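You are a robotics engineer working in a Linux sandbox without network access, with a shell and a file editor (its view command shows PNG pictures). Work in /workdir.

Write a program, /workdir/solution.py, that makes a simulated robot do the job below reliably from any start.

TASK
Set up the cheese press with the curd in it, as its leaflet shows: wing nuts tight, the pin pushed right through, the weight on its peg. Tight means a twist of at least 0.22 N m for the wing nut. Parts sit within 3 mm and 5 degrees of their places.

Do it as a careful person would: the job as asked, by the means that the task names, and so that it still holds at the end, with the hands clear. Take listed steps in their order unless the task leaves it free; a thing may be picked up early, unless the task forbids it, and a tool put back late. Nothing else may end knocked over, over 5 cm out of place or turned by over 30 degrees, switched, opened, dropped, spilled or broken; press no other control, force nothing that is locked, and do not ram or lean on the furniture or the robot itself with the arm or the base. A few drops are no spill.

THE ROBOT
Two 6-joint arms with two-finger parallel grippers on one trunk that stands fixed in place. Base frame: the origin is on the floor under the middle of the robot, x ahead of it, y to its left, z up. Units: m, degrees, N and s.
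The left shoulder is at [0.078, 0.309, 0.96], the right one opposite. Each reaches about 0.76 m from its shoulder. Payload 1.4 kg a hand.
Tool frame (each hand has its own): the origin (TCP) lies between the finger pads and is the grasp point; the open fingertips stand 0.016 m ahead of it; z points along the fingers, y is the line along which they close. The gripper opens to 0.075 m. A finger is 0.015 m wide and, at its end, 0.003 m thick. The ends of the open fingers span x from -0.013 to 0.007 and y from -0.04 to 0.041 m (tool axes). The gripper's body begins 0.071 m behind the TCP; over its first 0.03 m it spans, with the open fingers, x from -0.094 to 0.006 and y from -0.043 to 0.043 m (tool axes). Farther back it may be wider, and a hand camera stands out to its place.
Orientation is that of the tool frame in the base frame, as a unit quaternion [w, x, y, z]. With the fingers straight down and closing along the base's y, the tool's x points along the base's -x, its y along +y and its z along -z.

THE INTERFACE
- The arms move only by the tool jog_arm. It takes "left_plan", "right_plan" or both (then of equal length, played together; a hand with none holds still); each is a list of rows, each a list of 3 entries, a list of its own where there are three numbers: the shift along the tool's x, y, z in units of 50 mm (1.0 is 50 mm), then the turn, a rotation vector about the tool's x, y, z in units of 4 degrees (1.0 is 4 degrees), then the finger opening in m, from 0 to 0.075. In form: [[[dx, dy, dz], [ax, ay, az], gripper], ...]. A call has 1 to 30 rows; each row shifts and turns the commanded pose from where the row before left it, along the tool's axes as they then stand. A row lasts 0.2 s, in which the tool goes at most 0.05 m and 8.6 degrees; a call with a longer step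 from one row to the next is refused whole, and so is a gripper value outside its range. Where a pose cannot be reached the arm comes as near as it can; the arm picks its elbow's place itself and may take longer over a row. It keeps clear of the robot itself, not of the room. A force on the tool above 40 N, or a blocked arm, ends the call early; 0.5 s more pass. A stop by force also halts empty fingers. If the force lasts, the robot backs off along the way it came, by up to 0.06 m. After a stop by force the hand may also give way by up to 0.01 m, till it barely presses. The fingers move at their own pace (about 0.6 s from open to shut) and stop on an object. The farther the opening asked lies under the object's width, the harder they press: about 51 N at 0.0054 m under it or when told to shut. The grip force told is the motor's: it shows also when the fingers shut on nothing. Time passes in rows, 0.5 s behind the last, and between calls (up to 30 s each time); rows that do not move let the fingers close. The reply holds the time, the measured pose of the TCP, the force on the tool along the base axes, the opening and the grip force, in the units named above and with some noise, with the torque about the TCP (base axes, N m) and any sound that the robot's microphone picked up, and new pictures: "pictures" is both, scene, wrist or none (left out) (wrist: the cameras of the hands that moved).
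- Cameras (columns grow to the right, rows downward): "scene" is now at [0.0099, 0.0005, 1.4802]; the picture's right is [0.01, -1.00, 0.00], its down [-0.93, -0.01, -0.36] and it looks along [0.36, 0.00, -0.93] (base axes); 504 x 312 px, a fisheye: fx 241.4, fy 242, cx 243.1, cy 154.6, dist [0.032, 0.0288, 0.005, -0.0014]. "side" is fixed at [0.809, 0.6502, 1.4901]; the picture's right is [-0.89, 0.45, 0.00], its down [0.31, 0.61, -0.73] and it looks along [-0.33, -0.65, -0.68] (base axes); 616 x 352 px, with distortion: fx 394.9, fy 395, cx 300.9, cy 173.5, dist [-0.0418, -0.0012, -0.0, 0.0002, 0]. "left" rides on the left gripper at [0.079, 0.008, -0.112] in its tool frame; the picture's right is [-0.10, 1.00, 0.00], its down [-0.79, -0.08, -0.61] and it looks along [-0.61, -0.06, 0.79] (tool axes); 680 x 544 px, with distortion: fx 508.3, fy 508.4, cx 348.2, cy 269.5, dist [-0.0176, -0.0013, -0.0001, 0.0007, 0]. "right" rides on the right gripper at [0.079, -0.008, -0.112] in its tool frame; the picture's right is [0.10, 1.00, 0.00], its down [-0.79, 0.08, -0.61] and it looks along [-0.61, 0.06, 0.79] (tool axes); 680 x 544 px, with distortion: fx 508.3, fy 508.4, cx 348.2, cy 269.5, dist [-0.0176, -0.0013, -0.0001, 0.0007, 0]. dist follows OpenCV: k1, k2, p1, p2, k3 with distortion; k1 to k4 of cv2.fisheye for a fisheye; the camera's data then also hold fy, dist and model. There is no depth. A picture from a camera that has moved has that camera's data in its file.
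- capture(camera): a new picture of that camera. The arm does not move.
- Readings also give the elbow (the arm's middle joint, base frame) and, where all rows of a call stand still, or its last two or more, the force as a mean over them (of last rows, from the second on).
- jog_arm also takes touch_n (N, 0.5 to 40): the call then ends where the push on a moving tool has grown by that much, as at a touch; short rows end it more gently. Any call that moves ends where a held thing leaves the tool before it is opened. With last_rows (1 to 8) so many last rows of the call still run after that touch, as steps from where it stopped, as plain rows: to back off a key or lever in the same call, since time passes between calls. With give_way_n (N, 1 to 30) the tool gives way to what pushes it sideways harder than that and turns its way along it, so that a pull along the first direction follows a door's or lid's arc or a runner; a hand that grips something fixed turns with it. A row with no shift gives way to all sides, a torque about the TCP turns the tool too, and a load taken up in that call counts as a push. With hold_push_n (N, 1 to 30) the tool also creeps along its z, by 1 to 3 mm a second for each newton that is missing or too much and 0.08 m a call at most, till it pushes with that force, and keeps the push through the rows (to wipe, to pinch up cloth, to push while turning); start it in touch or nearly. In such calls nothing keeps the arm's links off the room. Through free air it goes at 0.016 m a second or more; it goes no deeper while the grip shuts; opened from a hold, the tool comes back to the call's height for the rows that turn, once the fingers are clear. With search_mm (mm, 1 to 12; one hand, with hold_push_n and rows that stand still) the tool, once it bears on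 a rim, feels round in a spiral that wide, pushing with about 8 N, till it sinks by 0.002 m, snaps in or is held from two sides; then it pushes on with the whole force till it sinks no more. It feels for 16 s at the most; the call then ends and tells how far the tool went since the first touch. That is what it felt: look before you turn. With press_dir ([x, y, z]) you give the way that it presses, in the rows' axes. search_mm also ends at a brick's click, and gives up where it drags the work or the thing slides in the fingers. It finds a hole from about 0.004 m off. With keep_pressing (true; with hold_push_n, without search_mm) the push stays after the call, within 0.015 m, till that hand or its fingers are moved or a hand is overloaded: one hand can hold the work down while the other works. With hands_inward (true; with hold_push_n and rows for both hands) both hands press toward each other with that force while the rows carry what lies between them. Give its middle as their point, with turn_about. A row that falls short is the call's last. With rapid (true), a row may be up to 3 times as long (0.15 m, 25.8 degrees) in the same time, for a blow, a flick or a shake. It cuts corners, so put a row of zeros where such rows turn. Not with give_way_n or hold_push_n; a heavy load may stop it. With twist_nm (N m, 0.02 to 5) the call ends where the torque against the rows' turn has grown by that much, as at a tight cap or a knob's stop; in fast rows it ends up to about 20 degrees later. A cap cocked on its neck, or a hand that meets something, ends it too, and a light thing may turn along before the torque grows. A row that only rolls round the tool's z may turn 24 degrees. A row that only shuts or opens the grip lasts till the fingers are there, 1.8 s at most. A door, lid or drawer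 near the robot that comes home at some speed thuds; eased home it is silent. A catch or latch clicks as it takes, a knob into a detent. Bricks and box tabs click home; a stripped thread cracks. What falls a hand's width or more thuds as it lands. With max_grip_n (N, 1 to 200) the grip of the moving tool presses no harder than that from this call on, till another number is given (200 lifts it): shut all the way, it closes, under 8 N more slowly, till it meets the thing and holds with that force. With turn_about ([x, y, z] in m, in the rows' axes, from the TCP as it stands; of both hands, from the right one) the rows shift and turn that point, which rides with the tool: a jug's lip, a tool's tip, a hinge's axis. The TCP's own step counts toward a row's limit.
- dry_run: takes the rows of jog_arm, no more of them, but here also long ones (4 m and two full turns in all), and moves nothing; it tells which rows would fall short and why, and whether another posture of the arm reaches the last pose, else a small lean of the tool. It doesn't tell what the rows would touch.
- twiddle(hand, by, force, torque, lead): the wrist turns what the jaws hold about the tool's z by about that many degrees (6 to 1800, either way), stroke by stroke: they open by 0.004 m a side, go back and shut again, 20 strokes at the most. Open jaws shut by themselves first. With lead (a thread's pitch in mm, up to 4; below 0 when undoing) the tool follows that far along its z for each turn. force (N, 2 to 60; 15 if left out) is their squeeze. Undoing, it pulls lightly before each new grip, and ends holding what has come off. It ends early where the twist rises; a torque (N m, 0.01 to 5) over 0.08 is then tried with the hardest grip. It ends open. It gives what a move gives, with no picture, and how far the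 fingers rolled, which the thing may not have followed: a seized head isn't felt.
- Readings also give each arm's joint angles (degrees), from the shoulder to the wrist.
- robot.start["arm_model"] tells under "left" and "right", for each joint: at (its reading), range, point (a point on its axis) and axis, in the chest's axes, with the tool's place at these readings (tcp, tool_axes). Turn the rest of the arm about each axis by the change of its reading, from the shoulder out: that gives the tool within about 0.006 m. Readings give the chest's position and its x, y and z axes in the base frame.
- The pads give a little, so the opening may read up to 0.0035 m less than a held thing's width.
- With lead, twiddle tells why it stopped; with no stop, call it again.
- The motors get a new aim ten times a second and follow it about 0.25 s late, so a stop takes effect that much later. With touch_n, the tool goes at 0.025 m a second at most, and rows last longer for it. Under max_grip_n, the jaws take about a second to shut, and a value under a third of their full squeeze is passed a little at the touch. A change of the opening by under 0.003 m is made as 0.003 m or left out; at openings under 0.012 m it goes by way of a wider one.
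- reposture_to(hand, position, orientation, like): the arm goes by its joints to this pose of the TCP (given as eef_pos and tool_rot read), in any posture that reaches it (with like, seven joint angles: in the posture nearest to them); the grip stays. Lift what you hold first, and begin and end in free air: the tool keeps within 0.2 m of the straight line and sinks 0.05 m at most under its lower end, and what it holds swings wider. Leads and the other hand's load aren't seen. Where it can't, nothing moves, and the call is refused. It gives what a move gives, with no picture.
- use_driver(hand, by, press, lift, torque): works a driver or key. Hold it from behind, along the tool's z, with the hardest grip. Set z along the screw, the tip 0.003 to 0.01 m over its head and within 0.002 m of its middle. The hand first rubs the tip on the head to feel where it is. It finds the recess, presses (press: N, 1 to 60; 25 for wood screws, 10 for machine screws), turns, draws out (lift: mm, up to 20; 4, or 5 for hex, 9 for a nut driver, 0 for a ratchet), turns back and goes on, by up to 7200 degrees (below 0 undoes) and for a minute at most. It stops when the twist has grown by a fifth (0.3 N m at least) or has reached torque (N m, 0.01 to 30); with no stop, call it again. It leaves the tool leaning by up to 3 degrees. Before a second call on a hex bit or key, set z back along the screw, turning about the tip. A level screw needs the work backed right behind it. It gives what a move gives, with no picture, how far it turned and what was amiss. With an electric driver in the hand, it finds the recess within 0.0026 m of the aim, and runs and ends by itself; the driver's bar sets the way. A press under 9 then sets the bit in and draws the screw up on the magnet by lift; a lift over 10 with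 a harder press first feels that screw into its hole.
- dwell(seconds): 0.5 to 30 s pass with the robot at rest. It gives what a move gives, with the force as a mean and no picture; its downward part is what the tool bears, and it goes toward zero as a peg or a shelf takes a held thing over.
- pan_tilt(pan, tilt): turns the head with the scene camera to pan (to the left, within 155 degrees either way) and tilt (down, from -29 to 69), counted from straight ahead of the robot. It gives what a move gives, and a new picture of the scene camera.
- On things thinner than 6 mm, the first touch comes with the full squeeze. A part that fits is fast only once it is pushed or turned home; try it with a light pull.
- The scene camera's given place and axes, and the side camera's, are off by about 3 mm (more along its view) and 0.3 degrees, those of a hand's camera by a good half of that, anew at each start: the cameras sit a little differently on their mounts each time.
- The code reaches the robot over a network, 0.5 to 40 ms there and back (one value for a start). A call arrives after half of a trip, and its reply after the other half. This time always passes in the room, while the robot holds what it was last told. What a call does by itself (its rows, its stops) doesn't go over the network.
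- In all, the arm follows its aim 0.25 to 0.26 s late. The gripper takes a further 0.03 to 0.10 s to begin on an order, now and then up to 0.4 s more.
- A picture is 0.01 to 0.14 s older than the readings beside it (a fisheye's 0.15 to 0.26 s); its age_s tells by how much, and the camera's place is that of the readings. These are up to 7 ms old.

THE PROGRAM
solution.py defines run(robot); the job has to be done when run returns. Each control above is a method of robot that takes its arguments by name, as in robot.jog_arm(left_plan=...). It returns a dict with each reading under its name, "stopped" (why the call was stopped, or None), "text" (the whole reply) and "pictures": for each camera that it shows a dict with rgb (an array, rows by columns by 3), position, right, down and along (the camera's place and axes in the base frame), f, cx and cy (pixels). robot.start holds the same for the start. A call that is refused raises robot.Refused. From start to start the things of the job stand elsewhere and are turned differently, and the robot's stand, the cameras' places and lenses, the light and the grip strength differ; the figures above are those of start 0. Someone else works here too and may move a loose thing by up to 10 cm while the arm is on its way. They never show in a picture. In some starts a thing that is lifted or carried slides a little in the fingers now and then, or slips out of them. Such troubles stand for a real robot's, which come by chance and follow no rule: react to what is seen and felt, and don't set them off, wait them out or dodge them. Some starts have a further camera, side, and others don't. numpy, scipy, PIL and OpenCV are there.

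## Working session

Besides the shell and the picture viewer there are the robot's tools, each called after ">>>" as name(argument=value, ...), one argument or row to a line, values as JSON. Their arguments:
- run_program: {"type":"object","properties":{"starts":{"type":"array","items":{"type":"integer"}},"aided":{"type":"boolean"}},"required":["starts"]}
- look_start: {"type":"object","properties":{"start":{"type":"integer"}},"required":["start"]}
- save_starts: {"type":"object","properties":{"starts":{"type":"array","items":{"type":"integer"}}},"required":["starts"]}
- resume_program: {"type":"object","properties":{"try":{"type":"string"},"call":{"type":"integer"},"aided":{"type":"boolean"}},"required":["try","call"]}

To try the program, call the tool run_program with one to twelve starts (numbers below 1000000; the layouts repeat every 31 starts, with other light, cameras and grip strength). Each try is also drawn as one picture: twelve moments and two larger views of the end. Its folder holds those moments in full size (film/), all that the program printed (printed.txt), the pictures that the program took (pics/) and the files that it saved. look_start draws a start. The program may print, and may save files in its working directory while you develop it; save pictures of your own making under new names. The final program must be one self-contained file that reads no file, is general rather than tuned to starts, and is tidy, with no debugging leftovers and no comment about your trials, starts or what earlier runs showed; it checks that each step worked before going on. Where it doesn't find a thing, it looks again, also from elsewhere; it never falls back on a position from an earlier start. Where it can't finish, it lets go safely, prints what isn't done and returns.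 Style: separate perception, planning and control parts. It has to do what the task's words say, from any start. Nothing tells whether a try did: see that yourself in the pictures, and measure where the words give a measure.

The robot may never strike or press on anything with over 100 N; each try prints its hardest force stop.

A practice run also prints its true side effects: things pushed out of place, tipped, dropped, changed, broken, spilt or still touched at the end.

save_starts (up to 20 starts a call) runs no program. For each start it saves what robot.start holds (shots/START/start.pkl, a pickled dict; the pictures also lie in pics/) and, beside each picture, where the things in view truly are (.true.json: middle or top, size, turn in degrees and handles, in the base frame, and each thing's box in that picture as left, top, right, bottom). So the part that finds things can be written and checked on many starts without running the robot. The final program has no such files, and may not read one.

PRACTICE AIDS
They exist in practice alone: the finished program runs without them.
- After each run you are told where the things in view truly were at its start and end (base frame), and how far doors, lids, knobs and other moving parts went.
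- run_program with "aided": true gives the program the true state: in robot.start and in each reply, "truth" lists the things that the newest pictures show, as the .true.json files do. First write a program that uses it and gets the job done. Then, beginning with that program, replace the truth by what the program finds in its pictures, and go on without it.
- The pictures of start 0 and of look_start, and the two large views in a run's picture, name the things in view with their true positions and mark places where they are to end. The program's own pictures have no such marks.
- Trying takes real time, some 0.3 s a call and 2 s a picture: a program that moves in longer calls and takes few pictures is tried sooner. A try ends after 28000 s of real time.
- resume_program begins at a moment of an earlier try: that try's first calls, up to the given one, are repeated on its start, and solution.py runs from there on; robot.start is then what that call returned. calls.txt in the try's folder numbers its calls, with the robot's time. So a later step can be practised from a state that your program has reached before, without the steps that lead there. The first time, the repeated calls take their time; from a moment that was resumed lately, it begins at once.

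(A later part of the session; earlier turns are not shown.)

```bash
cd /workdir; sed -i "s/G\['BURDEN'\].clear()/G['BURDEN'].update(dict.fromkeys(G['BURDEN'], 0))/" dev/dry.py; ./build.sh dev/harness.py dev/x_run.py; (SHOW='!!,NO VIEW,round,drag' tmp/two.sh dev/dry.py > tmp/dry.txt 2>&1 &) ; cat src/50_space.py
```

```text
# ======================================================================================
# Planning
# ======================================================================================

GRAZE = -0.005


class Space:
    """The room as one arm has to keep clear of it.

    The table and the things that are seen from close by may be come nearer to: gaps to them count
    threefold. What topples easily gets more room. The other arm may be given further postures that it is going to take.
    """

    FAR = 0.04
    TRAVEL = np.array([0.5, 0.5, 0.4, 0.25, 0.2, 0.13])

    def __init__(self, scene, hand, postures, without=(), close=(), later=()):
        self.scene, self.limb, self.nearer = scene, postures[hand].limb, 3 if close else 1
        self.chain, self.postures = self.limb.chain, postures
        other = postures[other_than(hand)]
        self.other = other.limb.chain, np.array([other.joints(), *later])
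        self.bodies = [(t.shape, t.pose(postures), 0.7 if t.topples() else self.nearer if t in close or t.kind in FLAT else 1)
                       for t in scene.things if t.parent != hand and t not in without]

    def distance(self, points):
        """How far the points are from everything, up to FAR."""
        flat = points.reshape(-1, 3)
        gaps = np.minimum(self.scene.room_distance(flat, self.nearer), self.FAR)
        low, high = flat.min(axis=0) - self.FAR, flat.max(axis=0) + self.FAR
        for shape, pose, factor in self.bodies:
            corners, far = carry(pose, shape.corners), self.FAR / factor
            first, last = corners.min(axis=0), corners.max(axis=0)
            if np.all(first < high) and np.all(last > low):
                near = np.flatnonzero(np.all((flat > first - far) & (flat < last + far), axis=1))
                gaps[near] = np.minimum(gaps[near], factor * shape.distance(carry(inverse(pose), flat[near])))
        return gaps.reshape(points.shape[:-1])

    def arm_room(self, joints):
        """Room round the forearm and wrist; the other arm is given a wide berth."""
        centres, radii = self.chain.balls(joints)
        apart = self.chain.apart(joints, *self.other).min(axis=1) - 0.03
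        gaps, low = self.scene.room_distance(centres), centres[..., 2] < TABLE_TOP + 0.32
        for shape, pose, _ in self.bodies:
            near = low & (norm(centres - carry(pose, shape.middle)) < shape.reach + 0.1)
            if near.any():
                gaps[near] = np.minimum(gaps[near], shape.distance(carry(inverse(pose), centres[near])) - 0.012)
        return np.minimum(apart, np.min(gaps - radii, axis=-1))

    def rod_room(self, tools):
        """Room between the palm and the rods, which are thin enough to pass between its probes."""
        rods = grid(RODS, [0], np.linspace(DECK, ROD_TOP - 4, 12)) * MM
        return np.min([factor * (PALM.distance(carry(inverse(tools) @ pose, rods)).min(axis=-1) - 0.004)
                       for shape, pose, factor in self.bodies if shape is SHAPES["base"]] + [np.ones(len(tools))], 0)

    def room(self, joints, probes):
        """The least gap at each posture; probes are points of the hand and its load in the tool frame."""
        gaps = [np.zeros(0)]
        for batch in np.array_split(joints, 1 + len(joints) * len(probes) // 60000) if len(joints) else ():
            tools = self.chain.tool(batch)
            gaps.append(np.min([self.distance(carry(tools, probes)).min(axis=-1), self.rod_room(tools),
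                                self.arm_room(batch)], axis=0))
        return np.concatenate(gaps)

    def retreats(self, joints):
        """Postures with the hand drawn back, higher up and nearer to the shoulder."""
        tool = self.chain.tool(joints)
        inward = unit((self.chain.foot - tool[:3, 3]) * [1, 1, 0])
        tools = [shift(Z * up + inward * back) @ turn(np.cross(Z, inward) * swing * DEG, tool[:3, 3]) @ tool
                 for up, back, swing in ((0.05, 0, 0), (0.1, 0.03, 0), (0.1, 0, 20), (0.17, 0.06, 15), (0.24, 0.08, 30))]
        tools += [shift(Z * up) @ tool @ shift(-Z * back) for up, back in ((0, 0.05), (0, 0.09), (0.05, 0.08))]
        found = np.vstack([self.chain.solve(np.array(tools)), np.r_[joints[0], np.array([15, 75, 55, 90]) * DEG, joints[5]]])
        return found[self.chain.spare(found) > 2 * DEG]

    def detours(self, joints, probes):
        """Free postures scattered round one."""
        found = joints + self.scene.rng.normal(0, np.linspace(0.02, 0.14, 150)[:, None], (150, 6)) / self.TRAVEL
        found = found[self.chain.spare(found) > 2 * DEG]
        return at_most(found[self.room(found, probes) > 0.015], 14)[0]

    def route(self, first, last, probes, margins=(0.018, 0.007), detours=()):
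        """Postures to pass on the shortest free way between two, or None."""
        stops = np.array([first, last, *self.retreats(first), *self.retreats(last), *detours])
        ends, spare = self.chain.tool(stops[:2])[:, :3, 3], self.room(stops[:2], probes) - 2 * MM
        travel = np.abs(stops[:, None] - stops) @ self.TRAVEL

        @functools.cache
        def free(leg, margin):
            path = np.linspace(*stops[list(leg)], int(travel[leg] / 0.015) + 2)
            away = norm(self.chain.tool(path)[:, None, :3, 3] - ends)
            return np.all(self.room(path, probes) > np.minimum(margin, np.min(spare + 11 * margin * away, axis=1)))

        for margin in margins:
            lengths = travel + 0.03
            while (before := dijkstra(lengths, indices=0, return_predecessors=True)[1])[1] >= 0:
                way = [1]
                while way[0]:
                    way.insert(0, before[way[0]])
                blocked = next((leg for leg in zip(way, way[1:]) if not free(leg, margin)), None)
                if not blocked:
                    return list(stops[way[1:]])
                lengths[blocked] = np.inf
        return None


def hand_probes(gap, load=None):
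    """Points on the hand, and on the thing that it holds, in the tool frame."""
    (palm, _), *fingers = hand_bodies(np.eye(4), gap)
    points = [thinned(palm.sparse, 0.022)] + [carry(pose, shape.sparse) for shape, pose in fingers]
    points += [carry(pose, shape.edges[shape.edges[:, 0, 2] > -0.015, 0]) for shape, pose in fingers]
    return np.vstack(points + ([carry(load.local(), load.shape.sparse)] if load else []))


def effort(first, last):
    return np.abs(last - first) @ [1, 1, 1, 0.7, 0.7, 0.5]


def aimed_postures(limb, targets, distances, rng, wide=0.15):
    """Reachable postures whose hand camera looks at the targets from these distances."""
    count, chain = len(targets), limb.chain
    bearing = np.arctan2(*(targets - chain.foot)[:, 1::-1].T)
    yaw, pitch, lean = rng.uniform([-110, -30, -35], [110, 45, 35], (count, 3)).T * DEG
    axes = tool_axes(bearing + yaw, pitch, lean)
    mount = limb.camera.local()
    rays = unit(rng.uniform([-wide, -0.42, 1], [wide, -0.1, 1], (count, 3)))
    offsets = mount[:3, 3] + distances[:, None] * spin(mount, rays)
    joints = chain.solve(pose_of(axes, targets - (axes @ offsets[..., None])[..., 0]))
    radius = norm((chain.tool(np.nan_to_num(joints))[:, :3, 3] - chain.foot)[:, :2])
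    return joints[(chain.spare(joints) > 7 * DEG) & (radius > 0.25) & (np.abs(joints[:, 0]) < 75 * DEG)]


def sight(limb, lens, joints, points):
    """How well the open hand's camera shows each point from each posture, 0 to 1, and from where."""
    tools = limb.chain.tool(joints)
    cameras = tools @ limb.camera.local()
    local = carry(inverse(cameras), points)
    pixels = lens.project(local)
    mask = lens.covered([(shape, inverse(limb.camera.local()) @ pose)
                         for shape, pose in hand_bodies(np.eye(4), WIDE_OPEN)], 12)
    shown = lens.shows(pixels, 25) & (sample(mask, pixels, cv2.INTER_NEAREST) == 0)
    return shown * np.minimum(1, (0.33 / norm(local)) ** 2), unit(cameras[:, None, :3, 3] - points)


def survey_postures(space, lens, cells, start, count, rng):
    """Postures whose pictures together show the cells, from more than one side."""
    targets = cells[rng.integers(len(cells), size=4000)]
    joints = aimed_postures(space.limb, targets, rng.uniform(0.3, 0.48, len(targets)), rng)[:500]
    joints = joints[space.room(joints, hand_probes(WIDE_OPEN)) > 0.025]
    quality, ways = sight(space.limb, lens, joints, cells)
    quality = quality * np.clip(1.5 * ways[..., 2], 0, 1)
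    chosen, want = [], np.ones(quality.shape)
    for _ in range(count):
        best = np.argmax(np.sum(quality * want, axis=1))
        alike = np.exp(-(angle_between(ways, ways[best]) / (20 * DEG)) ** 2)
        want *= 1 - np.sqrt(quality[best]) * (0.6 + 0.35 * alike)
        chosen.append(joints[best])
    ordered = [start]
    while chosen:
        ordered.append(chosen.pop(int(np.argmin(effort(ordered[-1], np.array(chosen))))))
    return ordered[1:]


def viewpoints(space, lens, points, screens, eyes, rng, distances=(0.22, 0.33)):
    """Postures that show the points past the screens, the best first; they look across the eyes' way."""
    middle, count = points.mean(axis=0), 4000
    joints = aimed_postures(space.limb, np.tile(middle, (count, 1)), rng.uniform(*distances, count), rng, 0.45)
    cameras = space.chain.tool(joints) @ space.limb.camera.local()
    joints = joints[(space.arm_room(joints) > 0.03) & ((cameras[:, 0, 3] > 0.18) | (cameras[:, 2, 3] > 1))][:500]
    if not len(joints):
        return joints
    quality, ways = sight(space.limb, lens, joints, points)
    places = (space.chain.tool(joints) @ space.limb.camera.local())[:, :3, 3]
    merit = np.clip(4 * ways[:, 0, 2], 0, 1) / norm(places - middle) ** 0.7
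    for eye in eyes:
        merit *= np.minimum(np.sin(angle_between(places - middle, eye - middle)), 0.93) + 0.05
    best = np.argsort(-merit * quality.mean(axis=1))[:300]
    best = best[space.room(joints[best], hand_probes(WIDE_OPEN)) > 0.03][:50]
    shown = [np.mean(quality[i] * in_sight(points, places[i], screens, 2 * MM)) for i in best]
    return joints[best[np.argsort(-merit[best] * np.square(shown))]]
```

```bash
cd /workdir; cat src/10_parts.py; cat tmp/t6.py; cat tmp/l1.py
```

```text
# ---- The parts. Sizes in millimetres; z is up as a part sits in the press. ----

TABLE_TOP = 0.74
DECK = 28
PRESS_AXIS = -36
ROD_SPAN = 88
RODS = (PRESS_AXIS - ROD_SPAN, PRESS_AXIS + ROD_SPAN)
ROD_TOP = 155
FEET = grid(both(130), both(48), [0])
STUDS = grid(both(38.9), both(38.9)) + (PRESS_AXIS, 0)
PIVOT = (-35, 50.4)
LEVER_HOLE = (-103, 11)
LEVER_PEG = 97
BRIDGE_TOP = DECK + 92 + 16
THREAD = 7
PITCH = 1.25


def wing(side):
    outline = ((7, 2.8), (10.4, 2.8), (18.2, 13.3), (16.7, 17.8), (11.4, 17.1), (7, 10))
    return Hull([(side * x, y, z) for x, z in outline for y in both(1.7)], "brass", soft=1)


SHAPES = {
    "board": Shape([box(both(160), both(130), (0, 10), "green", soft=2)], step=10),
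    "holder": Shape([box(both(14), both(14), (0, 16), "pale")], [Tube(15, 0, 16)], step=3),
    "base": Shape([box(both(150), both(65), (4, DECK), "pale", soft=2)]
                  + [Tube(8, DECK, ROD_TOP, at=(x, 0, 0), soft=1) for x in RODS]
                  + [Ball(8.2, (x, y, DECK + 2.8)) for x, y in STUDS] + [Tube(8, 0, 4, at=foot) for foot in FEET], step=5,
                  marks=[((x, y, DECK + 4), "red") for x, y in STUDS] + [((x, 0, ROD_TOP - 5), "grey") for x in RODS]),
    "dish": Shape([Tube(100, 0, 18, "grey", bore=95), Tube(95, 0, 4, "grey"), Tube(73, 4, 8, "grey", bore=69)],
                  step=6),
    "mould": Shape([Tube(67, 0, 52, "grey", bore=59.8), Tube(60, 0, 3, "grey")], step=5),
    "curd": Shape([Tube(54, 0, 40, "grey", soft=3)]),
    "follower": Shape([Tube(58, 0, 12, "red", soft=0.8), Tube(28, 12, 26, "red", soft=0.8)]),
    "pillar": Shape([Tube(25.7, 0, 92, "red", bore=9.2)], step=3),
    "bridge": Shape([box(both(104), both(19), (0, 16), "pale")]
                    + [box((PIVOT[0] - 11, PIVOT[0] + 11), (7.6 * s, 15.5 * s), (16, 61), "pale") for s in (1, -1)],
                    [Tube(d, 0, 16, at=(x, 0, 0)) for x, d in ((-ROD_SPAN, 9), (0, 14.8), (ROD_SPAN, 9))]
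                    + [Tube(6.4, *ends, at=(PIVOT[0], 0, PIVOT[1]), axis=Y) for ends in ((-15.5, -7.6), (7.6, 15.5))]),
    "nut": Shape([Tube(16.9, 0, 11, "brass", bore=8.4), wing(1), wing(-1)], step=2),
    "plunger": Shape([Tube(13.8, 0, 45, "grey"), Tube(22, 45, 54.8, "grey"), Tube(16, 54.8, 58, "grey")], step=2.5,
                     shiny=True),
    "lever": Shape([box(both(115), both(7), (0, 22), "red"), Tube(8, 22, 38, at=(LEVER_PEG, 0, 0))],
                   [Tube(6.4, -7, 7, at=(LEVER_HOLE[0], 0, LEVER_HOLE[1]), axis=Y)],
                   marks=[((LEVER_PEG, 0, 37), "grey")]),
    "pin": Shape([Hull([(9.3 * np.cos(a), 9.3 * np.sin(a), z) for a in np.arange(6) * 60 * DEG for z in (0, 18)],
                       "brass", 0.6), Tube(6, -37, 0, "brass", soft=1)], step=2.5),
    "weight": Shape([Tube(44, 0, 28, "dark", bore=9.2, soft=0.8)], step=3),
}

LEAFLET = Hull([(x, y, z) for x, z in ((-3, 0), (80, 280), (220, 0)) for y in both(230)])

COUNTS = {"base": 1, "dish": 1, "mould": 1, "curd": 1, "lever": 1, "bridge": 1, "follower": 1, "pillar": 2,
          "weight": 1, "pin": 1, "nut": 2, "holder": 1, "plunger": 1}
FLAT = ("board", "base", "holder")
ROUND = ("dish", "mould", "curd", "follower", "pillar", "plunger", "weight")
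EITHER_END = ("curd", "pillar", "weight")

# The ways in which a part can lie, the usual one first: its own direction that then points down.
RESTS = {"dish": [-Z, Z], "mould": [-Z, X, Z], "curd": [-Z, X], "follower": [-Z, Z, X + Z], "pillar": [-Z, X],
         "bridge": [-Z, Y, -Y], "nut": [-Z, Y, Y - Z, Z], "plunger": [-Z, X - 0.08 * Z, Z], "lever": [-Z, Y, -Y],
         "pin": [Y, Z], "weight": [-Z, X], "board": [-Z], "base": [-Z], "holder": [-Z]}


def squashed_curd(width):
    """The curd's shape between fingers that close along its y."""
    rim = Tube(54, 0, 40).spokes(27, 6) * [27.5, np.clip(width / 2 / MM, 20, 27), 0]
    return Shape([Hull(np.vstack([rim + Z * 2, rim + Z * 40]), "grey", 3)])


def symmetries(kind):
    """The turns that leave a part looking the same."""
    count = 24 if kind in ROUND else {"pin": 6, "holder": 4, "nut": 2, "board": 2}.get(kind, 1)
    turns = turn(Z * np.linspace(0, 2 * np.pi, count, endpoint=False)[:, None])
    return np.vstack([turns, turns @ turn(X * np.pi, SHAPES[kind].middle)]) if kind in EITHER_END else turns


def resting(kind, down):
    """The part's pose with that direction down, its middle over the origin and its foot at height nought."""
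    shape = SHAPES[kind]
    pose = turn(align(down, -Z) if down[2] < 1 or down[0] else X * np.pi) @ shift(-shape.middle)
    return shift(-Z * carry(pose, shape.corners)[:, 2].min()) @ pose


# ---- The hand, in its tool frame, and the robot's trunk. ----

WIDE_OPEN = 0.075
FINGERTIP = 0.016


def finger(side):
    """A finger whose pad lies in the plane y = 0."""
    cuts = ((16, -3, 0, 2.5), (-14, -31, 0.5, 6.5), (-58, -80, 2.5, 24.6))
    rings = [grid((back, 7.5), (side * inner, side * outer), [z]) for z, back, inner, outer in cuts]
    return Shape([Hull(np.vstack(pair)) for pair in zip(rings, rings[1:])], step=5)


FINGERS = {side: finger(side) for side in (1, -1)}
PALM = Shape([box((-95, 7), both(43), (-86, -58)), Tube(58, -185, -86, at=(-44, 0, 0)),
              box((-15, 70), both(12), (-116, -104)), box((61, 97), both(26), (-128, -91))], step=8)
TRUNK = [box((-80, 165), both(420), (790, 872)), box((-110, 130), both(130), (0, 790)), Tube(90, 872, 1500, at=(-40, 0, 0))]
HAND_BALLS = MM * np.array([(0, 0, 0, 22), (-20, 0, -35, 42), *grid((-72, -18), both(20), [-72], [36]),
                            (-44, 0, -115, 38), (-44, 0, -160, 38), (30, 0, -110, 22), (79, 0, -110, 36)])


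def hand_bodies(tool, gap):
    return [(PALM, tool)] + [(FINGERS[side], tool @ shift(Y * side * gap / 2)) for side in FINGERS]


def tool_axes(yaw, pitch, lean=0):
    """Fingers down, then leaned to the left, swung ahead by pitch and turned about the vertical."""
    yaw, pitch, lean = (np.asarray(angle, float)[..., None] for angle in (yaw, pitch, lean))
    return rotation(yaw * Z) @ rotation(-pitch * Y) @ rotation(lean * X) @ np.diag([-1.0, 1, -1])

import sys; sys.path[:0] = ['/workdir/dev', '/workdir/tmp']
from pair import *
import sv
for arg in sys.argv[1:]:
    s, kind = arg.split(':'); s = int(s)
    job, _, _ = undump(f'/workdir/tmp/j/base_start{s}/fail.pkl'); sc = job.scene; sc.failed_takes = []; post = job.hands.parked(); seat = next(x for x in job.seats if not x.thing)
    goal = goal_of(seat, sc.all(seat.host)[0].pose())
    print(s, [(x['centre'], x['yaw'], x['tilt']) for x in sv.truth(s) if sv.KIND[x['name']] == kind])
    for t in sc.all(kind):
        P = t.pose(); print(s, kind, t.middle() / MM, 'radial', norm(t.middle()[:2] - [(.06, .3), (.06, -.3)]).min() // MM, 'up in part', P[2, :3].round(2).tolist(), 'x', P[:3, 0].round(2).tolist(), 'near', [(o.kind, int(d / MM)) for o in sc.things if o is not t and (d := o.shape.distance(carry(inverse(o.pose()) @ P, t.shape.points)).min()) < 0.06])
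        M = Mover(sc, post, t); st = M.staging(); out = []
        for i, p in enumerate(PINCHES[kind]):
            rows = p.clear_of(SHAPES[kind])
            for h in HANDS:
                c = pick_costs(Space(sc, h, post, [t], sc.things), P @ M.turns, p.takes[rows], p.opening).min(axis=1, initial=np.inf)
                if c.min(initial=np.inf) < np.inf: out.append(f'{i}{h[0]} {c.min():.0f}/{(c + M.placing(h, p, st, rows)).min():.0f}')
        print('    ', *out, sep=' | ')
import sys,json; sys.path[:0]=['/workdir/dev','/workdir/tmp']
from lib import *
import sv
np.set_printoptions(suppress=True,precision=2,linewidth=200)
ims=[]
for s in (21,28,29):
    _,sc,_=sv.found(s); l,=sc.all('lever'); im=np.full((600,600,3),255,np.uint8)
    px=lambda p:(np.c_[(0.15-p[:,1])*800 if l.middle()[1]<0 else (0.6-p[:,1])*800,(0.95-p[:,0])*800]).astype(np.int32)
    for t in sc.things:
        for so in t.shape.solids: cv2.polylines(im,[cv2.convexHull(px(carry(t.pose(),so.corners)))],True,(0,0,255) if t is l else (0,0,0))
    for p in sc.table.leaflets: cv2.polylines(im,[cv2.convexHull(px(carry(p,LEAFLET.corners)))],True,(255,0,0))
    for y in (.3,-.3):
        for r in (.485,.6): cv2.circle(im,tuple(int(v) for v in px(np.array([[.06,y]]))[0]),int(r*800),(0,160,0))
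    ims.append(im); print(s,l.middle()/MM,'down',-l.pose()[2,:3],[(norm(carry(l.pose(),np.array([x,0,11])*MM)[:2]-[.06,.3*np.sign(l.middle()[1])])/MM).round() for x in (-115,0,115)])
cv2.imwrite('/workdir/tmp/a.png',np.hstack(ims))
```

```bash
cd /workdir; export OMP_NUM_THREADS=1 OPENBLAS_NUM_THREADS=1; python tmp/l1.py; cat > tmp/l2.py <<'E'
import sys; sys.path[:0]=['/workdir/dev','/workdir/tmp']
from lib import *
import sv
_,sc,_=sv.found(28); ch=sc.limbs['right'].chain
print(ch.limits/DEG)
for pitch in (0,20,30,40,45,50,55,60,70,80):
    out=[]
    for roll in (0,45,90,115):
        A=tool_axes(0,pitch*DEG)@rotation(Z*roll*DEG)
        r=np.arange(0.4,0.8,0.002)
        tip=np.c_[ch.foot[0]+r,ch.foot[1]+0*r,0*r+0.745]
        q=ch.solve(pose_of(np.tile(A,(len(r),1,1)),tip-A[:,2]*0.016))
        ok=ch.spare(q)>3*DEG
        low=(hand_probes(0.03)@A.T-A[:,2]*0.016)[:,2].min()
        out.append(f'{r[ok].max() if ok.any() else 0:.3f} low {low*1000:.0f}')
    print(pitch,out)
E
python tmp/l2.py
```

```text
21 [ 631.15 -255.58  746.97] down [ 0.  1. -0.] [np.float64(598.0), np.float64(565.0), np.float64(554.0)]
28 [ 693.28 -299.6   746.99] down [-0. -1. -0.] [np.float64(634.0), np.float64(625.0), np.float64(638.0)]
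29 [ 727.89 -278.01  761.21] down [ 0.04 -0.3  -0.95] [np.float64(658.0), np.float64(666.0), np.float64(693.0)]
[[-148.  173.]
 [ -88.  118.]
 [   2.  175.]
 [ -88.   88.]
 [   2.  178.]
 [-118.  118.]]
0 ['0.486 low 0', '0.498 low 0', '0.530 low 0', '0.548 low 0']
20 ['0.578 low -3', '0.588 low -6', '0.618 low -6', '0.636 low -5']
30 ['0.622 low -4', '0.632 low -8', '0.658 low -9', '0.676 low -8']
40 ['0.664 low -5', '0.672 low -11', '0.694 low -11', '0.708 low -10']
45 ['0.682 low -5', '0.690 low -12', '0.710 low -12', '0.722 low -11']
50 ['0.700 low -6', '0.708 low -13', '0.724 low -13', '0.734 low -13']
55 ['0.716 low -7', '0.722 low -14', '0.736 low -14', '0.744 low -16']
60 ['0.730 low -21', '0.734 low -15', '0.744 low -15', '0.752 low -26']
70 ['0.750 low -48', '0.752 low -36', '0.754 low -16', '0.756 low -45']
80 ['0.760 low -74', '0.758 low -58', '0.752 low -29', '0.750 low -63']
```

View /workdir/tmp/a.png

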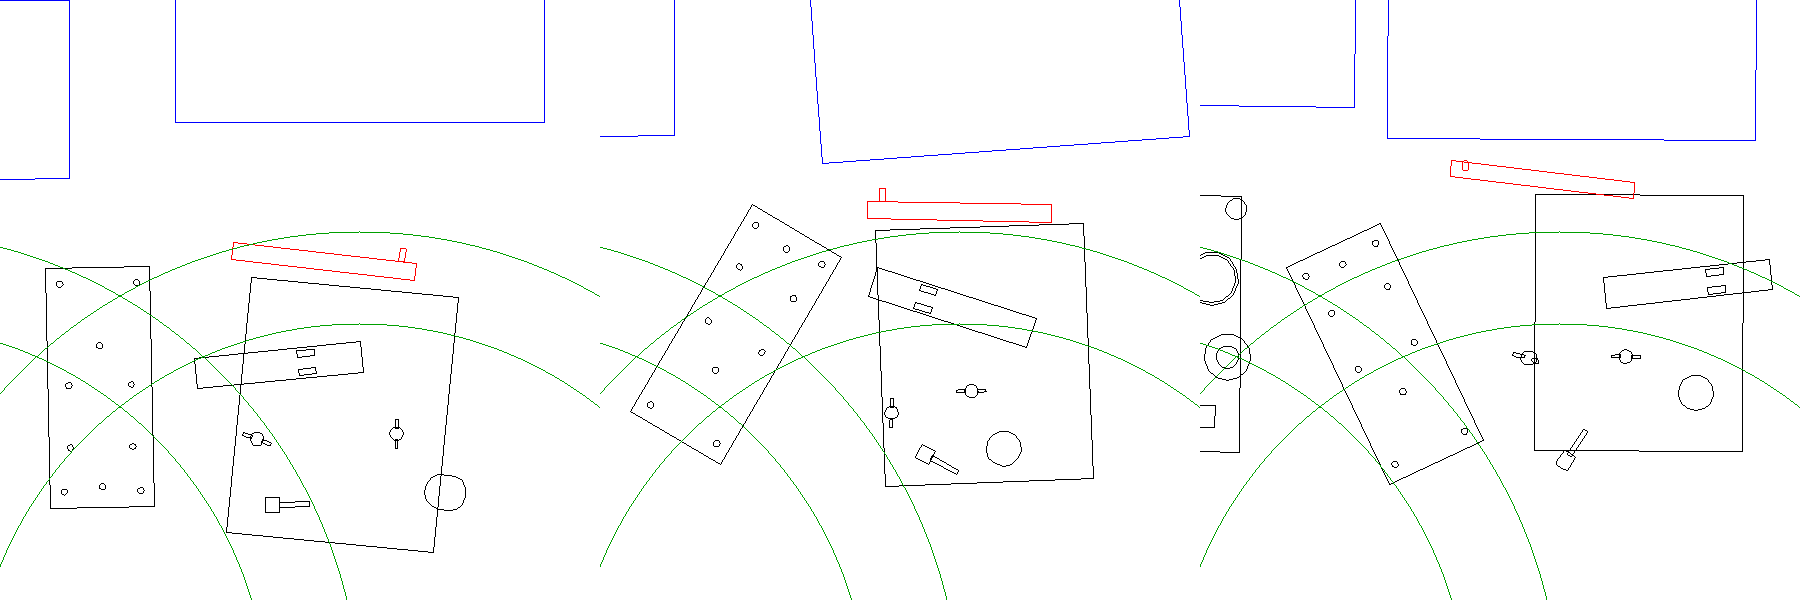

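```bash
cd /workdir; export OMP_NUM_THREADS=1 OPENBLAS_NUM_THREADS=1; for s in 21 28 29; do cp tmp/j/base_start$s/fail.pkl tmp/fail$s.pkl; done; grep -n "def room_distance" -A16 src/26_scene.py; cat > tmp/l3.py <<'E'
import sys; sys.path[:0] = ['/workdir/dev', '/workdir/tmp']
from pair import *
import sv
for s in (21,28,29):
    job, _, _ = undump(f'/workdir/tmp/fail{s}.pkl'); sc = job.scene; sc.failed_takes = []; post = job.hands.parked()
    t,=sc.all('lever'); P=t.pose(); print(s,[(x['centre'], x['yaw'], x['tilt']) for x in sv.truth(s) if sv.KIND[x['name']] == 'lever'])
    sp=Space(sc,'right',post,[t],sc.things); M=Mover(sc,post,t); st=M.staging()
    for x in (-80,0,80,108):
        out=[]
        for skew in (-38,-26,-20,-13,13,20,26,38):
          for cl,w,z,bite,m in ((Z,22,11,1,5),(Z,22,11,0,5),(Y,14,14,5,9),(Y,14,14,3,6)):
            p=Pinch((x,0,z),cl,w,bite,0,m,skew,False); rows=p.clear_of(SHAPES['lever'])
            c=pick_costs(sp,P[None],p.takes[rows],p.opening)[:,0]
            if c.min(initial=np.inf)<np.inf: out.append(f'{skew},{w},{bite}: {c.min():.0f}/{(c+M.placing("right",p,st,rows)).min():.0f}')
        print('  ',x,*out,sep=' | ')
E
python tmp/l3.py
```

```text
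53:    def room_distance(self, points, nearer=1):
54-        """How far the points are from the wall, the trunk, the leaflets and, so many times over, the table."""
55-        top = nearer * (points[..., 2] - TABLE_TOP - self.unseen_height)
56-        top = np.maximum(top, self.table.near - 0.01 - points[..., 0])
57-        gaps = np.minimum(top, points[..., 1] - self.table.right)
58-        near = points[..., 0] < 0.28
59-        for solid in TRUNK if near.any() else ():
60-            gaps[near] = np.minimum(gaps[near], solid.distance(points[near]))
61-        for pose in self.table.leaflets:
62-            gaps = np.minimum(gaps, LEAFLET.distance(carry(inverse(pose), points)))
63-        return gaps
64-
65-    def cells(self, step):
66-        """Places on the table in front of the leaflets."""
67-        table = self.table
68-        places = grid(np.arange(table.near - 0.01, 0.82, step), np.arange(table.right + 0.005, table.left, step))
69-        behind = [carry(inverse(pose), np.c_[places, np.zeros(len(places))]) for pose in table.leaflets]
21 [([0.632, -0.255, 0.747], -97.0, 90)]
   | -80 | 13,22,1: 5/inf | 13,22,0: 3/inf | 20,22,1: 14/inf | 20,22,0: 8/inf | 26,22,0: 18/inf
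   | 0 | 13,22,1: 4/inf | 13,22,0: 2/inf | 20,22,1: 13/inf | 20,22,0: 7/inf | 26,22,0: 18/inf
   | 80 | 13,22,1: 4/inf | 13,22,0: 2/inf | 20,22,1: 13/inf | 20,22,0: 7/inf | 26,22,0: 18/inf
   | 108 | 13,22,1: 4/inf | 13,22,0: 2/inf | 20,22,1: 13/inf | 20,22,0: 8/inf | 26,22,0: 18/inf
28 [([0.692, -0.302, 0.747], 89.0, 90)]
   | -80
   | 0 | -26,22,0: 20/inf
   | 80 | -26,22,0: 18/inf
   | 108 | -26,22,0: 18/inf
29 [([0.729, -0.277, 0.764], 84.0, 17)]
   | -80
   | 0 | 26,22,0: 21/inf | 38,22,1: 13/inf | 38,22,0: 16/inf
   | 80 | 38,22,1: 19/inf | 38,22,0: 14/inf
   | 108
```

```bash
cd /workdir; export OMP_NUM_THREADS=1 OPENBLAS_NUM_THREADS=1; cat dev/ed.py; cat > tmp/e.py <<'E'
import sys; sys.path[:0]=['/workdir/dev']
from ed import *
sub('52', '''    + [pinch for x in (0, -80, 70) for pinch in skewed((x, 0, 14), Y, 14, 5, 3 + abs(x) / 40)
       + skewed((x, 0, 11), Z, 22, 2, 3 + abs(x) / 40)],''', '''    + [pinch for x in (0, -80, 75) for pinch in skewed((x, 0, 14), Y, 14, 5, 3 + abs(x) / 40) + edge_pinches(x)],''')
sub('52', '''

PINCHES = {''', '''

def edge_pinches(x):
    """Skewed across a lever that lies on its side; the higher fingertip passes its edge by the overlap."""
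    return [Pinch((x, 0, 11), Z, 22, overlap + 13 * np.sin((abs(skew) - 32.5) * DEG),
                  9 - overlap + abs(skew) / 10 + abs(x) / 40, 3.5 + abs(skew) / 14, skew, False)
            for skew in (-36, -24, -13, 13, 24, 36) for overlap in (5.5, 2.7)]


PINCHES = {''')
sub('52', '''        poses = self.stages(400 if onward and onward.exact and self.kind not in ROUND else 60)
''', '''        if onward and not onward.exact:
            poses = self.stages(60, RESTS["lever"] if self.kind == "lever" else None)
        else:
            poses = self.stages(400 if onward and self.kind not in ROUND else 60)
''')
E
python tmp/e.py; cat src/*.py > dev/lib.py; cat src/*.py dev/harness.py > dev/hlib.py; cat src/*.py dev/harness.py dev/x_run.py > tmp/sol2.py; cat tmp/o1.txt tmp/o2.txt | cut -c1-150 | grep -v "^drag\|^round"
```

```text
def sub(path, old, new, count=1):
    path = '/workdir/' + (path if '/' in path else 'src/' + path)
    import glob
    path, = glob.glob(path + '*') if not path.endswith('.py') else [path]
    s = open(path).read()
    assert old in s, (path, old)
    open(path, 'w').write(s.replace(old, new, count))
def cut(path, first, last, new):
    """replace from the start of `first` up to (not including) `last`"""
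    import glob
    path = '/workdir/' + (path if '/' in path else 'src/' + path)
    path, = glob.glob(path + '*') if not path.endswith('.py') else [path]
    s = open(path).read(); i = s.index(first); j = s.index(last, i) if last else len(s)
    open(path, 'w').write(s[:i] + new + s[j:])
--- 0: t 2303 cpu 52 done 13
--- 1: t 1535 cpu 57 done 13
--- 14: t 1698 cpu 67 done 13
--- 15: t 1987 cpu 43 done 13
```

```bash
cd /workdir; export OMP_NUM_THREADS=1 OPENBLAS_NUM_THREADS=1; SOL=/workdir/tmp/sol2.py SHOW='!!,NO VIEW,lever' timeout 570 python dev/dry.py 21 28 29 2>&1 | cut -c1-170 | grep -v "measure\|find\|inspect\|catch" | head -70
```

```text
plan lever right pinch 52 cost 27.1 tilt 13 -> stage
plan lever right pinch 18 cost 16.8 tilt 45 -> stage
plan lever left pinch 1 cost 2.2 tilt 15
confirm lever True fit 1.00 local [68.3  -0.52 36.55]
--- 21: t 1980 cpu 91 done 13
!! While fitting the lever: no hand can take the lever <fetch>plan>.
plan lever right pinch 48 cost 50.9 tilt 24 -> stage
plan lever right pinch 18 cost 20.5 tilt 45 -> stage
plan lever right pinch 1 cost 5.7 tilt 45
confirm lever True fit 1.00 local [68.1 -0.2 36.6]
--- 28: t 1958 cpu 106 done 13
```

```bash
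cd /workdir; export OMP_NUM_THREADS=1 OPENBLAS_NUM_THREADS=1; SOL=/workdir/tmp/sol2.py SHOW='!!,NO VIEW,lever' timeout 570 python dev/dry.py 29 2>&1 | cut -c1-170 | grep -v "measure\|find\|inspect\|catch" | head -30; cat tmp/o1.txt tmp/o2.txt | cut -c1-150 | grep -v "^drag\|^round"
```

```text
plan lever right pinch 56 cost 60.7 tilt 37 -> stage
plan lever right pinch 40 cost 29.0 tilt 30 -> stage
plan lever right pinch 2 cost 6.7 tilt 15
confirm lever True fit 1.00 local [67.76  0.58 36.58]
!! While pushing through the pin: no hand can take the pin <checks>install>fetch>plan>.
!! While pushing through the pin: no hand can take the pin <checks>install>fetch>plan>.
!! While pushing through the pin: no hand can take the pin <checks>install>fetch>plan>.
--- 29: t 1516 cpu 162 done 11
--- 0: t 2303 cpu 52 done 13
--- 1: t 1535 cpu 57 done 13
--- 2: t 1721 cpu 32 done 13
--- 3: t 1854 cpu 59 done 13
--- 4: t 1536 cpu 58 done 13
--- 5: t 1686 cpu 51 done 13
--- 6: t 2052 cpu 83 done 13
--- 7: t 1482 cpu 48 done 13
--- 8: t 2258 cpu 60 done 13
!! While fitting the dish: there is no room to put the dish down <fetch>plan>staging>stages>.
--- 9: t 1613 cpu 58 done 13
--- 11: t 1906 cpu 75 done 13
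--- 14: t 1698 cpu 67 done 13
--- 15: t 1987 cpu 43 done 13
--- 16: t 2038 cpu 38 done 13
--- 18: t 1881 cpu 40 done 13
--- 19: t 2165 cpu 77 done 13
--- 20: t 1499 cpu 41 done 13
!! While fitting the lever: no hand can take the lever <fetch>plan>.
!! While fitting the lever: no hand can take the lever <fetch>plan>.
!! While fitting the lever: no hand can take the lever <fetch>plan>.
--- 21: t 1097 cpu 122 done 10
--- 26: t 1761 cpu 79 done 13
--- 27: t 1782 cpu 44 done 13
```

```bash
cd /workdir; export OMP_NUM_THREADS=1 OPENBLAS_NUM_THREADS=1; cp tmp/j/base_start29/fail.pkl tmp/fail29p.pkl; cat > tmp/l4.py <<'E'
import sys; sys.path[:0] = ['/workdir/dev', '/workdir/tmp']
from pair import *
job, _, _ = undump('/workdir/tmp/fail29p.pkl'); sc = job.scene; sc.failed_takes = []; post = job.hands.parked()
print([x.kind for x in job.seats if not x.thing])
t,=sc.all('pin'); P=t.pose(); M=Mover(sc,post,t); seat=seat_of('pin'); br,=sc.all('bridge'); goal=goal_of(seat,br.pose())
print('pin',t.middle()/MM,P[:3,2],'goal',goal.poses[0][:3,3]/MM,goal.poses[0][:3,2])
for i,p in enumerate(PINCHES['pin']):
    rows=p.clear_of(SHAPES['pin'])
    for h in HANDS:
        c=pick_costs(Space(sc,h,post,[t],sc.things),P@M.turns,p.takes[rows],p.opening)
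        print(i,h,c.min(),M.placing(h,p,goal,rows).min() if p.exact else '')
b,=sc.all('base'); print(Drag(sc,b).costs(b.pose()), b.pose()[:3,3], np.arctan2(b.pose()[1,0],b.pose()[0,0])/DEG)
E
python tmp/l4.py
```

```text
['pin', 'weight']
pin [ 389.1 -317.1  750.3] [-0.8  0.5 -0.3] goal [384.1  -0.8 910.4] [-1. -0.  0.]
0 left inf 1.8592123121064033
0 right inf 51.419564156209105
1 left inf 2.3592123121064033
1 right inf 51.919564156209105
2 left inf 3.402044390897094
2 right inf 52.993667718905606
3 left inf 
3 right inf 
4 left inf 
4 right inf 
5 left inf 
5 right inf 
0.0 [ 0.4 -0.1  0.7] -87.3238017133239
```

```bash
cd /workdir; export OMP_NUM_THREADS=1 OPENBLAS_NUM_THREADS=1; cat >> tmp/l4.py <<'E'
np.set_printoptions(precision=3,suppress=True)
print(b.pose()[:3,3],[(o.kind, int(d / MM)) for o in sc.things if o is not t and (d := o.shape.distance(carry(inverse(o.pose()) @ P, t.shape.points)).min()) < 0.1])
sp=Space(sc,'right',post,[t],sc.things)
for i,p in enumerate(PINCHES['pin']):
    rows=p.clear_of(SHAPES['pin']); T=((P@M.turns)@p.takes[rows][:,None]).reshape(-1,4,4); T=T[T[:,2,2]<0.15]
    q=sp.chain.solve(T); ok=sp.chain.spare(q)>3*DEG
    print(i,len(T),ok.sum(),np.sort(sp.room(q[ok],hand_probes(p.opening)))[-3:]/MM, np.sort(sp.arm_room(q[ok]))[-2:]/MM)
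E
python tmp/l4.py | tail -7; tail -22 tmp/o2.txt | cut -c1-150; tail -8 tmp/o1.txt | cut -c1-150
```

```text
[ 0.403 -0.071  0.74 ] [('board', -2), ('base', 72)]
0 164 44 [-11.619 -10.438 -10.438] [135.612 135.612]
1 168 26 [-23.5   -23.493 -23.493] [87.176 87.176]
2 168 26 [-15.168 -15.034 -15.034] [88.283 88.283]
3 168 96 [-6.592 -6.592 -6.592] [119.415 119.415]
4 140 24 [-13.497 -13.431 -13.431] [113.617 113.617]
5 150 26 [-8.907 -8.773 -8.773] [117.14 117.14]
--- 20: t 1499 cpu 41 done 13
drag left rod 52 way [-60.2  66.9   0. ] cost 7.8 z 60 from [465.8  24.5] 1.2 to [406.6  81.4] 12.2
!! While fitting the lever: no hand can take the lever <fetch>plan>.
!! While fitting the lever: no hand can take the lever <fetch>plan>.
!! While fitting the lever: no hand can take the lever <fetch>plan>.
--- 21: t 1097 cpu 122 done 10
drag right rod -124 way [-45.7 -20.3  -0. ] cost 7.4 z 60 from [ 433.6 -168. ] -100.1 to [ 408.3 -190.6] -90.6
round bridge right width 61.0 cost 0.6 tilt 16
round weight right width 44.0 cost 0.2 tilt 15
--- 26: t 1761 cpu 79 done 13
drag right rod 52 way [-93.7 104.    0. ] cost 7.5 z 60 from [ 524.4 -157.3] -158.0 to [434.6 -69.6] -176.6
drag right rod -124 way [  85.  -147.2   -0. ] cost 8.3 z 80 from [435.3 -69.1] -176.6 to [ 530.5 -157.1] 155.4
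drag right rod -124 way [-170.    0.   -0.] cost 8.2 z 60 from [ 531.4 -157. ] 155.4 to [ 386.2 -120.5] 134.9
round bridge left width 61.0 cost 0.8 tilt 45
round weight right width 44.0 cost 0.2 tilt 15
--- 27: t 1782 cpu 44 done 13
drag right rod -124 way [-109.6  -48.8   -0. ] cost 7.9 z 60 from [531.8 -20.4] 149.6 to [455.8 -30.9] 125.9
drag right rod -124 way [-80.   0.  -0.] cost 8.1 z 60 from [455.5 -30.6] 125.9 to [404.3 -14.5] 110.6
!! While fitting the lever: no hand can take the lever <fetch>plan>.
!! While fitting the lever: no hand can take the lever <fetch>plan>.
!! While fitting the lever: no hand can take the lever <fetch>plan>.
--- 28: t 1938 cpu 111 done 10
!! While fitting the dish: there is no room to put the dish down <fetch>plan>staging>stages>.
round bridge left width 61.0 cost 0.5 tilt 30
round weight right width 44.0 cost 0.8 tilt 45
--- 9: t 1613 cpu 58 done 13
drag right rod 52 way [-24.3  17.6   0. ] cost 7.3 z 60 from [416.9  60.9] -98.0 to [396.2  78. ] -102.0
round bridge right width 61.0 cost 1.0 tilt 45
round weight right width 44.0 cost 0.4 tilt 30
--- 11: t 1906 cpu 75 done 13
```

```bash
cd /workdir; export OMP_NUM_THREADS=1 OPENBLAS_NUM_THREADS=1; cat > tmp/e.py <<'E'
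import sys; sys.path[:0]=['/workdir/dev']
from ed import *
sub('52', '''            Pinch((0, 0, -9.5), Z, 55, 3, 4, 7, exact=False)]
    + [Pinch((0, 0, z), X, 6, 4, 3, 7, exact=False) for z in (-14, -29)],''', '''            Pinch((0, 0, -9.5), Z, 55, 3, 4, 7, exact=False), Pinch((0, 0, 17), X, 18.6, 3, 4, 5, exact=False)]
    + [Pinch((0, 0, z), X, 6, bite, 7 - bite, 7, exact=False) for z, bite in ((-14, 4), (-29, 4), (-32, 2))],''')
sub('52', '''            goal = self.staging(goal) if plans else goal
            plans.append((self.takes(self.thing.pose()[None], goal)[0], goal))
''', '''            with contextlib.suppress(Trouble):
                goal = self.staging(goal) if plans else goal
                plans.append((self.takes(self.thing.pose()[None], goal)[0], goal))
''')
E
python tmp/e.py; cat src/*.py > dev/lib.py; cat src/*.py dev/harness.py > dev/hlib.py; python tmp/l4.py | grep right; cat dev/harness.py | cut -c1-220 | head -150
```

```text
0 right inf 51.419564156209105
1 right inf 51.919564156209105
2 right inf 52.993667718905606
3 right inf 
4 right inf 
5 right inf 
6 right inf 
7 right 12.833967510477786 


# ---------------- dev harness ----------------
import pickle, sys, types, os, time, glob, io
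np.set_printoptions(suppress=True, precision=1, linewidth=200)
_G = globals(); _PIN = dict(PINCHES, N=NUT_PINCHES, L=LEVELLING_PINCHES)
class _P(pickle.Pickler):
    def persistent_id(self, o):
        if isinstance(o, type) and _G.get(o.__name__) is o and o.__module__ == __name__: return ('g', o.__name__)
        if o is pose_of: return ('g', 'pose_of')
        if isinstance(o, Shape) and o in SHAPES.values(): return ('s', next(k for k, v in SHAPES.items() if v is o))
        if isinstance(o, Pinch): return ('p', *next((k, v.index(o)) for k, v in _PIN.items() if o in v))
        if o is _S.get('robot'): return ('r',)
        if isinstance(o, Sheet): return ('n',)
class _U(pickle.Unpickler):
    def persistent_load(self, p):
        return _G[p[1]] if p[0] == 'g' else SHAPES[p[1]] if p[0] == 's' else _PIN[p[1]][p[2]] if p[0] == 'p' else _S.get('robot') if p[0] == 'r' else None
_S = {'n': 0, 'robot': object()}
def _vget(v):
    return dict(lens=v.lens, camera=v.camera, postures=v.postures, png=cv2.imencode('.png', v.rgb, [cv2.IMWRITE_PNG_COMPRESSION, 1])[1])
def _vset(v, d):
    l = d['lens']; rgb = cv2.imdecode(d['png'], 1)
    View.__init__(v, dict(rgb=rgb, f=1, cx=0, cy=0), d['camera'], {}); v.lens, v.postures = l, d['postures']
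View.__getstate__, View.__setstate__ = _vget, _vset
Table.__getstate__ = lambda t: {k: v for k, v in t.__dict__.items() if k not in ('sheet', 'blue')}
def dump(o, path):
    with open(path, 'wb') as f: _P(f).dump(o)
def undump(path):
    with open(path, 'rb') as f: return _U(f).load()
def now(): return _S['job'].rig.reading['t']
_print = print
def say(*a):
    with open('log.txt', 'a') as f: _print(f'{now():.0f}', *a, file=f)
    if a and a[0] == 'END': _print(*a, flush=True)
def print(*a, **k): say('!!', *a) if 'job' in _S and not k else _print(*a, **k)
def checkpoint(label, **extra):
    job = _S['job']; job.rig.note(job.rig.robot.dwell(seconds=0.5)); job.rig.reading = {k: v for k, v in job.rig.reading.items() if k != 'pictures'}
    dump((job, label, extra), f'ck_{now():.1f}_{label}.pkl'); say('== CK', label, 'call', job.rig.calls, 'cpu %.0f' % time.process_time())
class Tap:
    def __init__(s, robot): s._r = robot; s.start = robot.start; s.Refused = robot.Refused
    def __getattr__(s, name):
        def call(**k):
            r = getattr(s._r, name)(**k); rig = _S['job'].rig; rig.calls = getattr(rig, 'calls', 0) + 1
            notes = [l for l in r.get('text', '').split('\n') if (l.split(':')[0] not in r or isinstance(r[l.split(':')[0]], str)) and l.strip() and 'stops so far' not in l]
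            if notes and name != 'capture': say('  NOTE', name, ' | '.join(notes)[:400].replace('; the commanded pose is now the measured one', ''), *[r[h + '_wrist_torque'] for h in HANDS if 'twist_nm' in k and h + '_pl
            return r
        return call
def begin(robot):
    robot = _S['robot'] = Tap(robot); t = robot.start['t']
    if t < 0.01:
        _S['job'] = Job(robot); return _S['job'], None, {}
    start = os.getcwd().split('_start')[-1].split('_')[0]
    found = sorted((abs(float(os.path.basename(p).split('_')[1]) - t) > 0.2, -os.path.getmtime(p), p) for p in glob.glob(f'/workdir/runs/*_start{start}*/ck_*.pkl'))
    for bad, _, path in found:
        job, label, extra = undump(path)
        off = max(norm(np.array(job.rig.reading[h + '_eef_pos']) - robot.start[h + '_eef_pos']) for h in HANDS)
        if off < 0.002 or bad: break
    print('resume', path, t, 'off %.1f mm' % (off / MM)); assert not bad
    fresh = seats()
    for a, b in zip(fresh, job.seats): a.thing, a.tried = b.thing, getattr(b, 'tried', False)
    for a in job.rig.arms.values():
        if not hasattr(a, 'friction'): a.friction, a.play = Friction(), np.zeros(6)
    for x in job.scene.things: x.shape = x.shape if x.parent in HANDS and x.kind == 'curd' else SHAPES[x.kind]
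    job.scene.__dict__.setdefault("failed_takes", []); job.seats = fresh; _S['job'] = job
    job.rig.calls = min((abs(float(c[1]) - t), int(c[0])) for c in map(str.split, open(os.path.dirname(path) + '/calls.txt')) if c[3] == 'dwell')[1]
    return job, label, extra
_follow = Scene.follow
def _logged(self, views, free, seen=None, reaches=(8, 4, 3)):
    if 'job' not in _S: return _follow(self, views, free, seen, reaches)
    before = [t.middle(views[-1].postures) for t in free]
    _follow(self, views, free, seen, reaches)
    if free and _S.get('log', True) and not (seen and len(free) > 1 and reaches != (3, 3)):
        _S['n'] += 1; t = free[-1]; dump((self, views, free, seen, reaches), f'v{_S["n"]:03d}.pkl')
        _S['last'] = f'v{_S["n"]} {t.kind} fit ' + '/'.join('%.2f' % self.fit(t, [v]) for v in views)
        if not seen or len(free) == 1: say(' ', _S['last'], 'moved', (t.middle(views[-1].postures) - before[-1]) / MM)
Scene.follow = _logged
_catch = Scene.catch
def _caught(self, thing, views, seen=None):
    if 'job' not in _S: return _catch(self, thing, views, seen)
    before = thing.middle(views[-1].postures); log, _S['log'] = _S.get('log', True), False
    r = _catch(self, thing, views, seen); _S['log'] = log
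    if (len(views) > 1 or seen and thing.kind == 'base') and r > 0.5 and norm(thing.middle(views[-1].postures) - before) < 0.0015: return r
    _S['n'] += 1; dump((self, views, [thing], seen, ()), f'v{_S["n"]:03d}.pkl')
    say(f'  v{_S["n"]} catch {thing.kind} {r:.2f} moved', (thing.middle(views[-1].postures) - before) / MM); return r
Scene.catch = _caught
def trace(cls, name, show):
    f = getattr(cls, name)
    def g(self, *a, **k):
        r = f(self, *a, **k); s = show(self, r, *a, **k)
        if s: say(s)
        return r
    setattr(cls, name, g)
def _tools(h): return ' '.join(f'{k[0]}{(a.joints() / DEG).round().astype(int)}' for k, a in h.arms.items())
trace(Hands, 'measure', lambda s, r, *a, **k: f'  {_S["last"]} lift {r[0]/MM:.1f}/{s.docking.seat.depth/MM:.0f} aside {s.docking.offsets(s.rig.postures())[1].ravel()/MM} tilt {r[2]/DEG:.1f} inhand {s.docking.thing.error.
trace(Scene, 'confirm', lambda s, r, t, v: f'confirm {t.kind} {r} fit {s.fit(t, v):.2f} local {t.local()[:3, 3] / MM}')
trace(Levelling, 'best', lambda s, r, q: f'level {r.hand} pinch {LEVELLING_PINCHES.index(r.pinch)} cost {r.cost:.1f} with gap {s.table(q[None]).min():.1f}')
trace(Turning, 'take', lambda s, r, nut: f'turn {r[0].hand} pinch {NUT_PINCHES.index(r[0].pinch)} cost {r[0].cost * r[1] - 8:.1f} tilt {angle_between(r[0].take[:3, 2], -Z)/DEG:.0f} angle {r[1]/DEG:.0f}')
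trace(Rig, 'settle', lambda s, r, arm, tool: f'    settle {(arm.tool() - tool)[:3, 3]/MM}')
trace(Rig, 'grip', lambda s, r, a, o, f=None: f'  grip {a.hand} gap {a.gap/MM:.1f} force {s.reading[a.hand + "_gripper_force"]}' if o == 0 else '')
trace(Mover, 'plan', lambda s, r, g: f'plan {s.kind} {r[0].hand} pinch {PINCHES[s.kind].index(r[0].pinch)} cost {r[0].cost:.1f} tilt {angle_between((s.thing.pose() @ r[0].take)[:3, 2], -Z)/DEG:.0f}' + ('' if r[1].exact e
trace(Hands, 'inspect', lambda s, r, t, rad: f'inspect {t.kind} {r} at {t.middle()/MM} yaw {np.arctan2(t.pose()[1,0], t.pose()[0,0])/DEG:.1f} tilt {angle_between(t.pose()[:3,2], Z)/DEG:.1f}')
trace(Drag, 'grasp', lambda s, r, p, rod, way, after: r.hand and f'drag {r.hand} rod {rod/MM:.0f} way {way/MM} cost {r.cost:.1f} z {r.pinch.point[2]/MM:.0f} from {s.base.pose()[:2,3]/MM} {np.arctan2(s.base.pose()[1,0], s
trace(Hands, 'reach_for', lambda s, r, arm, t, take: f'  reach {r} miss {(inverse(t.pose() @ take.take) @ arm.tool())[:3, 3] / MM}')
trace(Rig, 'stroke', lambda s, r, arm, st, tool, short=0: f'    stroke {short/MM:.0f} miss {(carry(arm.tool(), st.focus) - carry(st.before(tool, short), st.focus))/MM}')
trace(Hands, 'screw', lambda s, r, nut, take, a: f'screw {r} angle {a/DEG:.0f} gap {nut.local()[2,3]/MM - BRIDGE_TOP:.2f}')
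trace(Rig, 'wind', lambda s, r, arm, *a: f'    wind {r} read {s.reading[arm.hand + "_wrist_torque"][2]} q6 {arm.joints()[5] / DEG:.1f}')
trace(Rig, 'scrub', lambda s, r, *a: '    scrub')
trace(Scene, 'review', lambda s, r, v: 'review ' + ', '.join(f'{t.kind} {(t.middle()/MM).round().astype(int)} {s.fit(t, v):.2f}' for t in s.loose() if t.kind != 'board'))
trace(Hands, 'watch', lambda s, r, *a, **k: '' if r else '  NO VIEWPOINT')
import traceback as _tb
def _where(self): return self.args[0] + ' <' + '>'.join(f.name for f in _tb.extract_tb(self.__traceback__)[2:] if f.name != 'g') + '>'
Trouble.__str__ = _where
trace(Scene, 'discover', lambda s, r, t, g, v: f'discover {t.kind} {r} views {len(v)} fit {s.fit(t, v):.2f} tint {s.tint(t, v):.2f} local {t.local()[:3, 3] / MM}')
_anchor = Rig.anchor
def _anchored(self, arm):
    before, lag = arm.tool(), arm.friction.droop() + arm.aim - arm.posture.read; _anchor(self, arm)
    say(f'    anchor {arm.hand} moved', (arm.tool() - before)[:3, 3] / MM, 'lag', lag[:3] / DEG, (arm.friction.droop() + arm.aim - arm.posture.read)[:3] / DEG)
Rig.anchor = _anchored
trace(Job, 'take_round', lambda s, r, part, p: f'round {part.kind} {r.hand} width {r.pinch.width / MM:.1f} cost {r.cost:.1f} tilt {angle_between((part.pose() @ r.take)[:3, 2], -Z)/DEG:.0f}')
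trace(Rig, 'glide', lambda s, r, arm, *a: 0.03 < arm.opening < arm.gap - 0.001 and f'    closing {arm.opening / MM:.1f} gap {arm.gap / MM:.1f} force {s.reading[arm.hand + "_gripper_force"]}')
trace(Hands, 'examine', lambda s, r, seat: r and seat.kind == 'weight' and f'weight aside {carry(inverse(seat.thing.parent.parent.pose()), seat.thing.middle()) / MM}')
```

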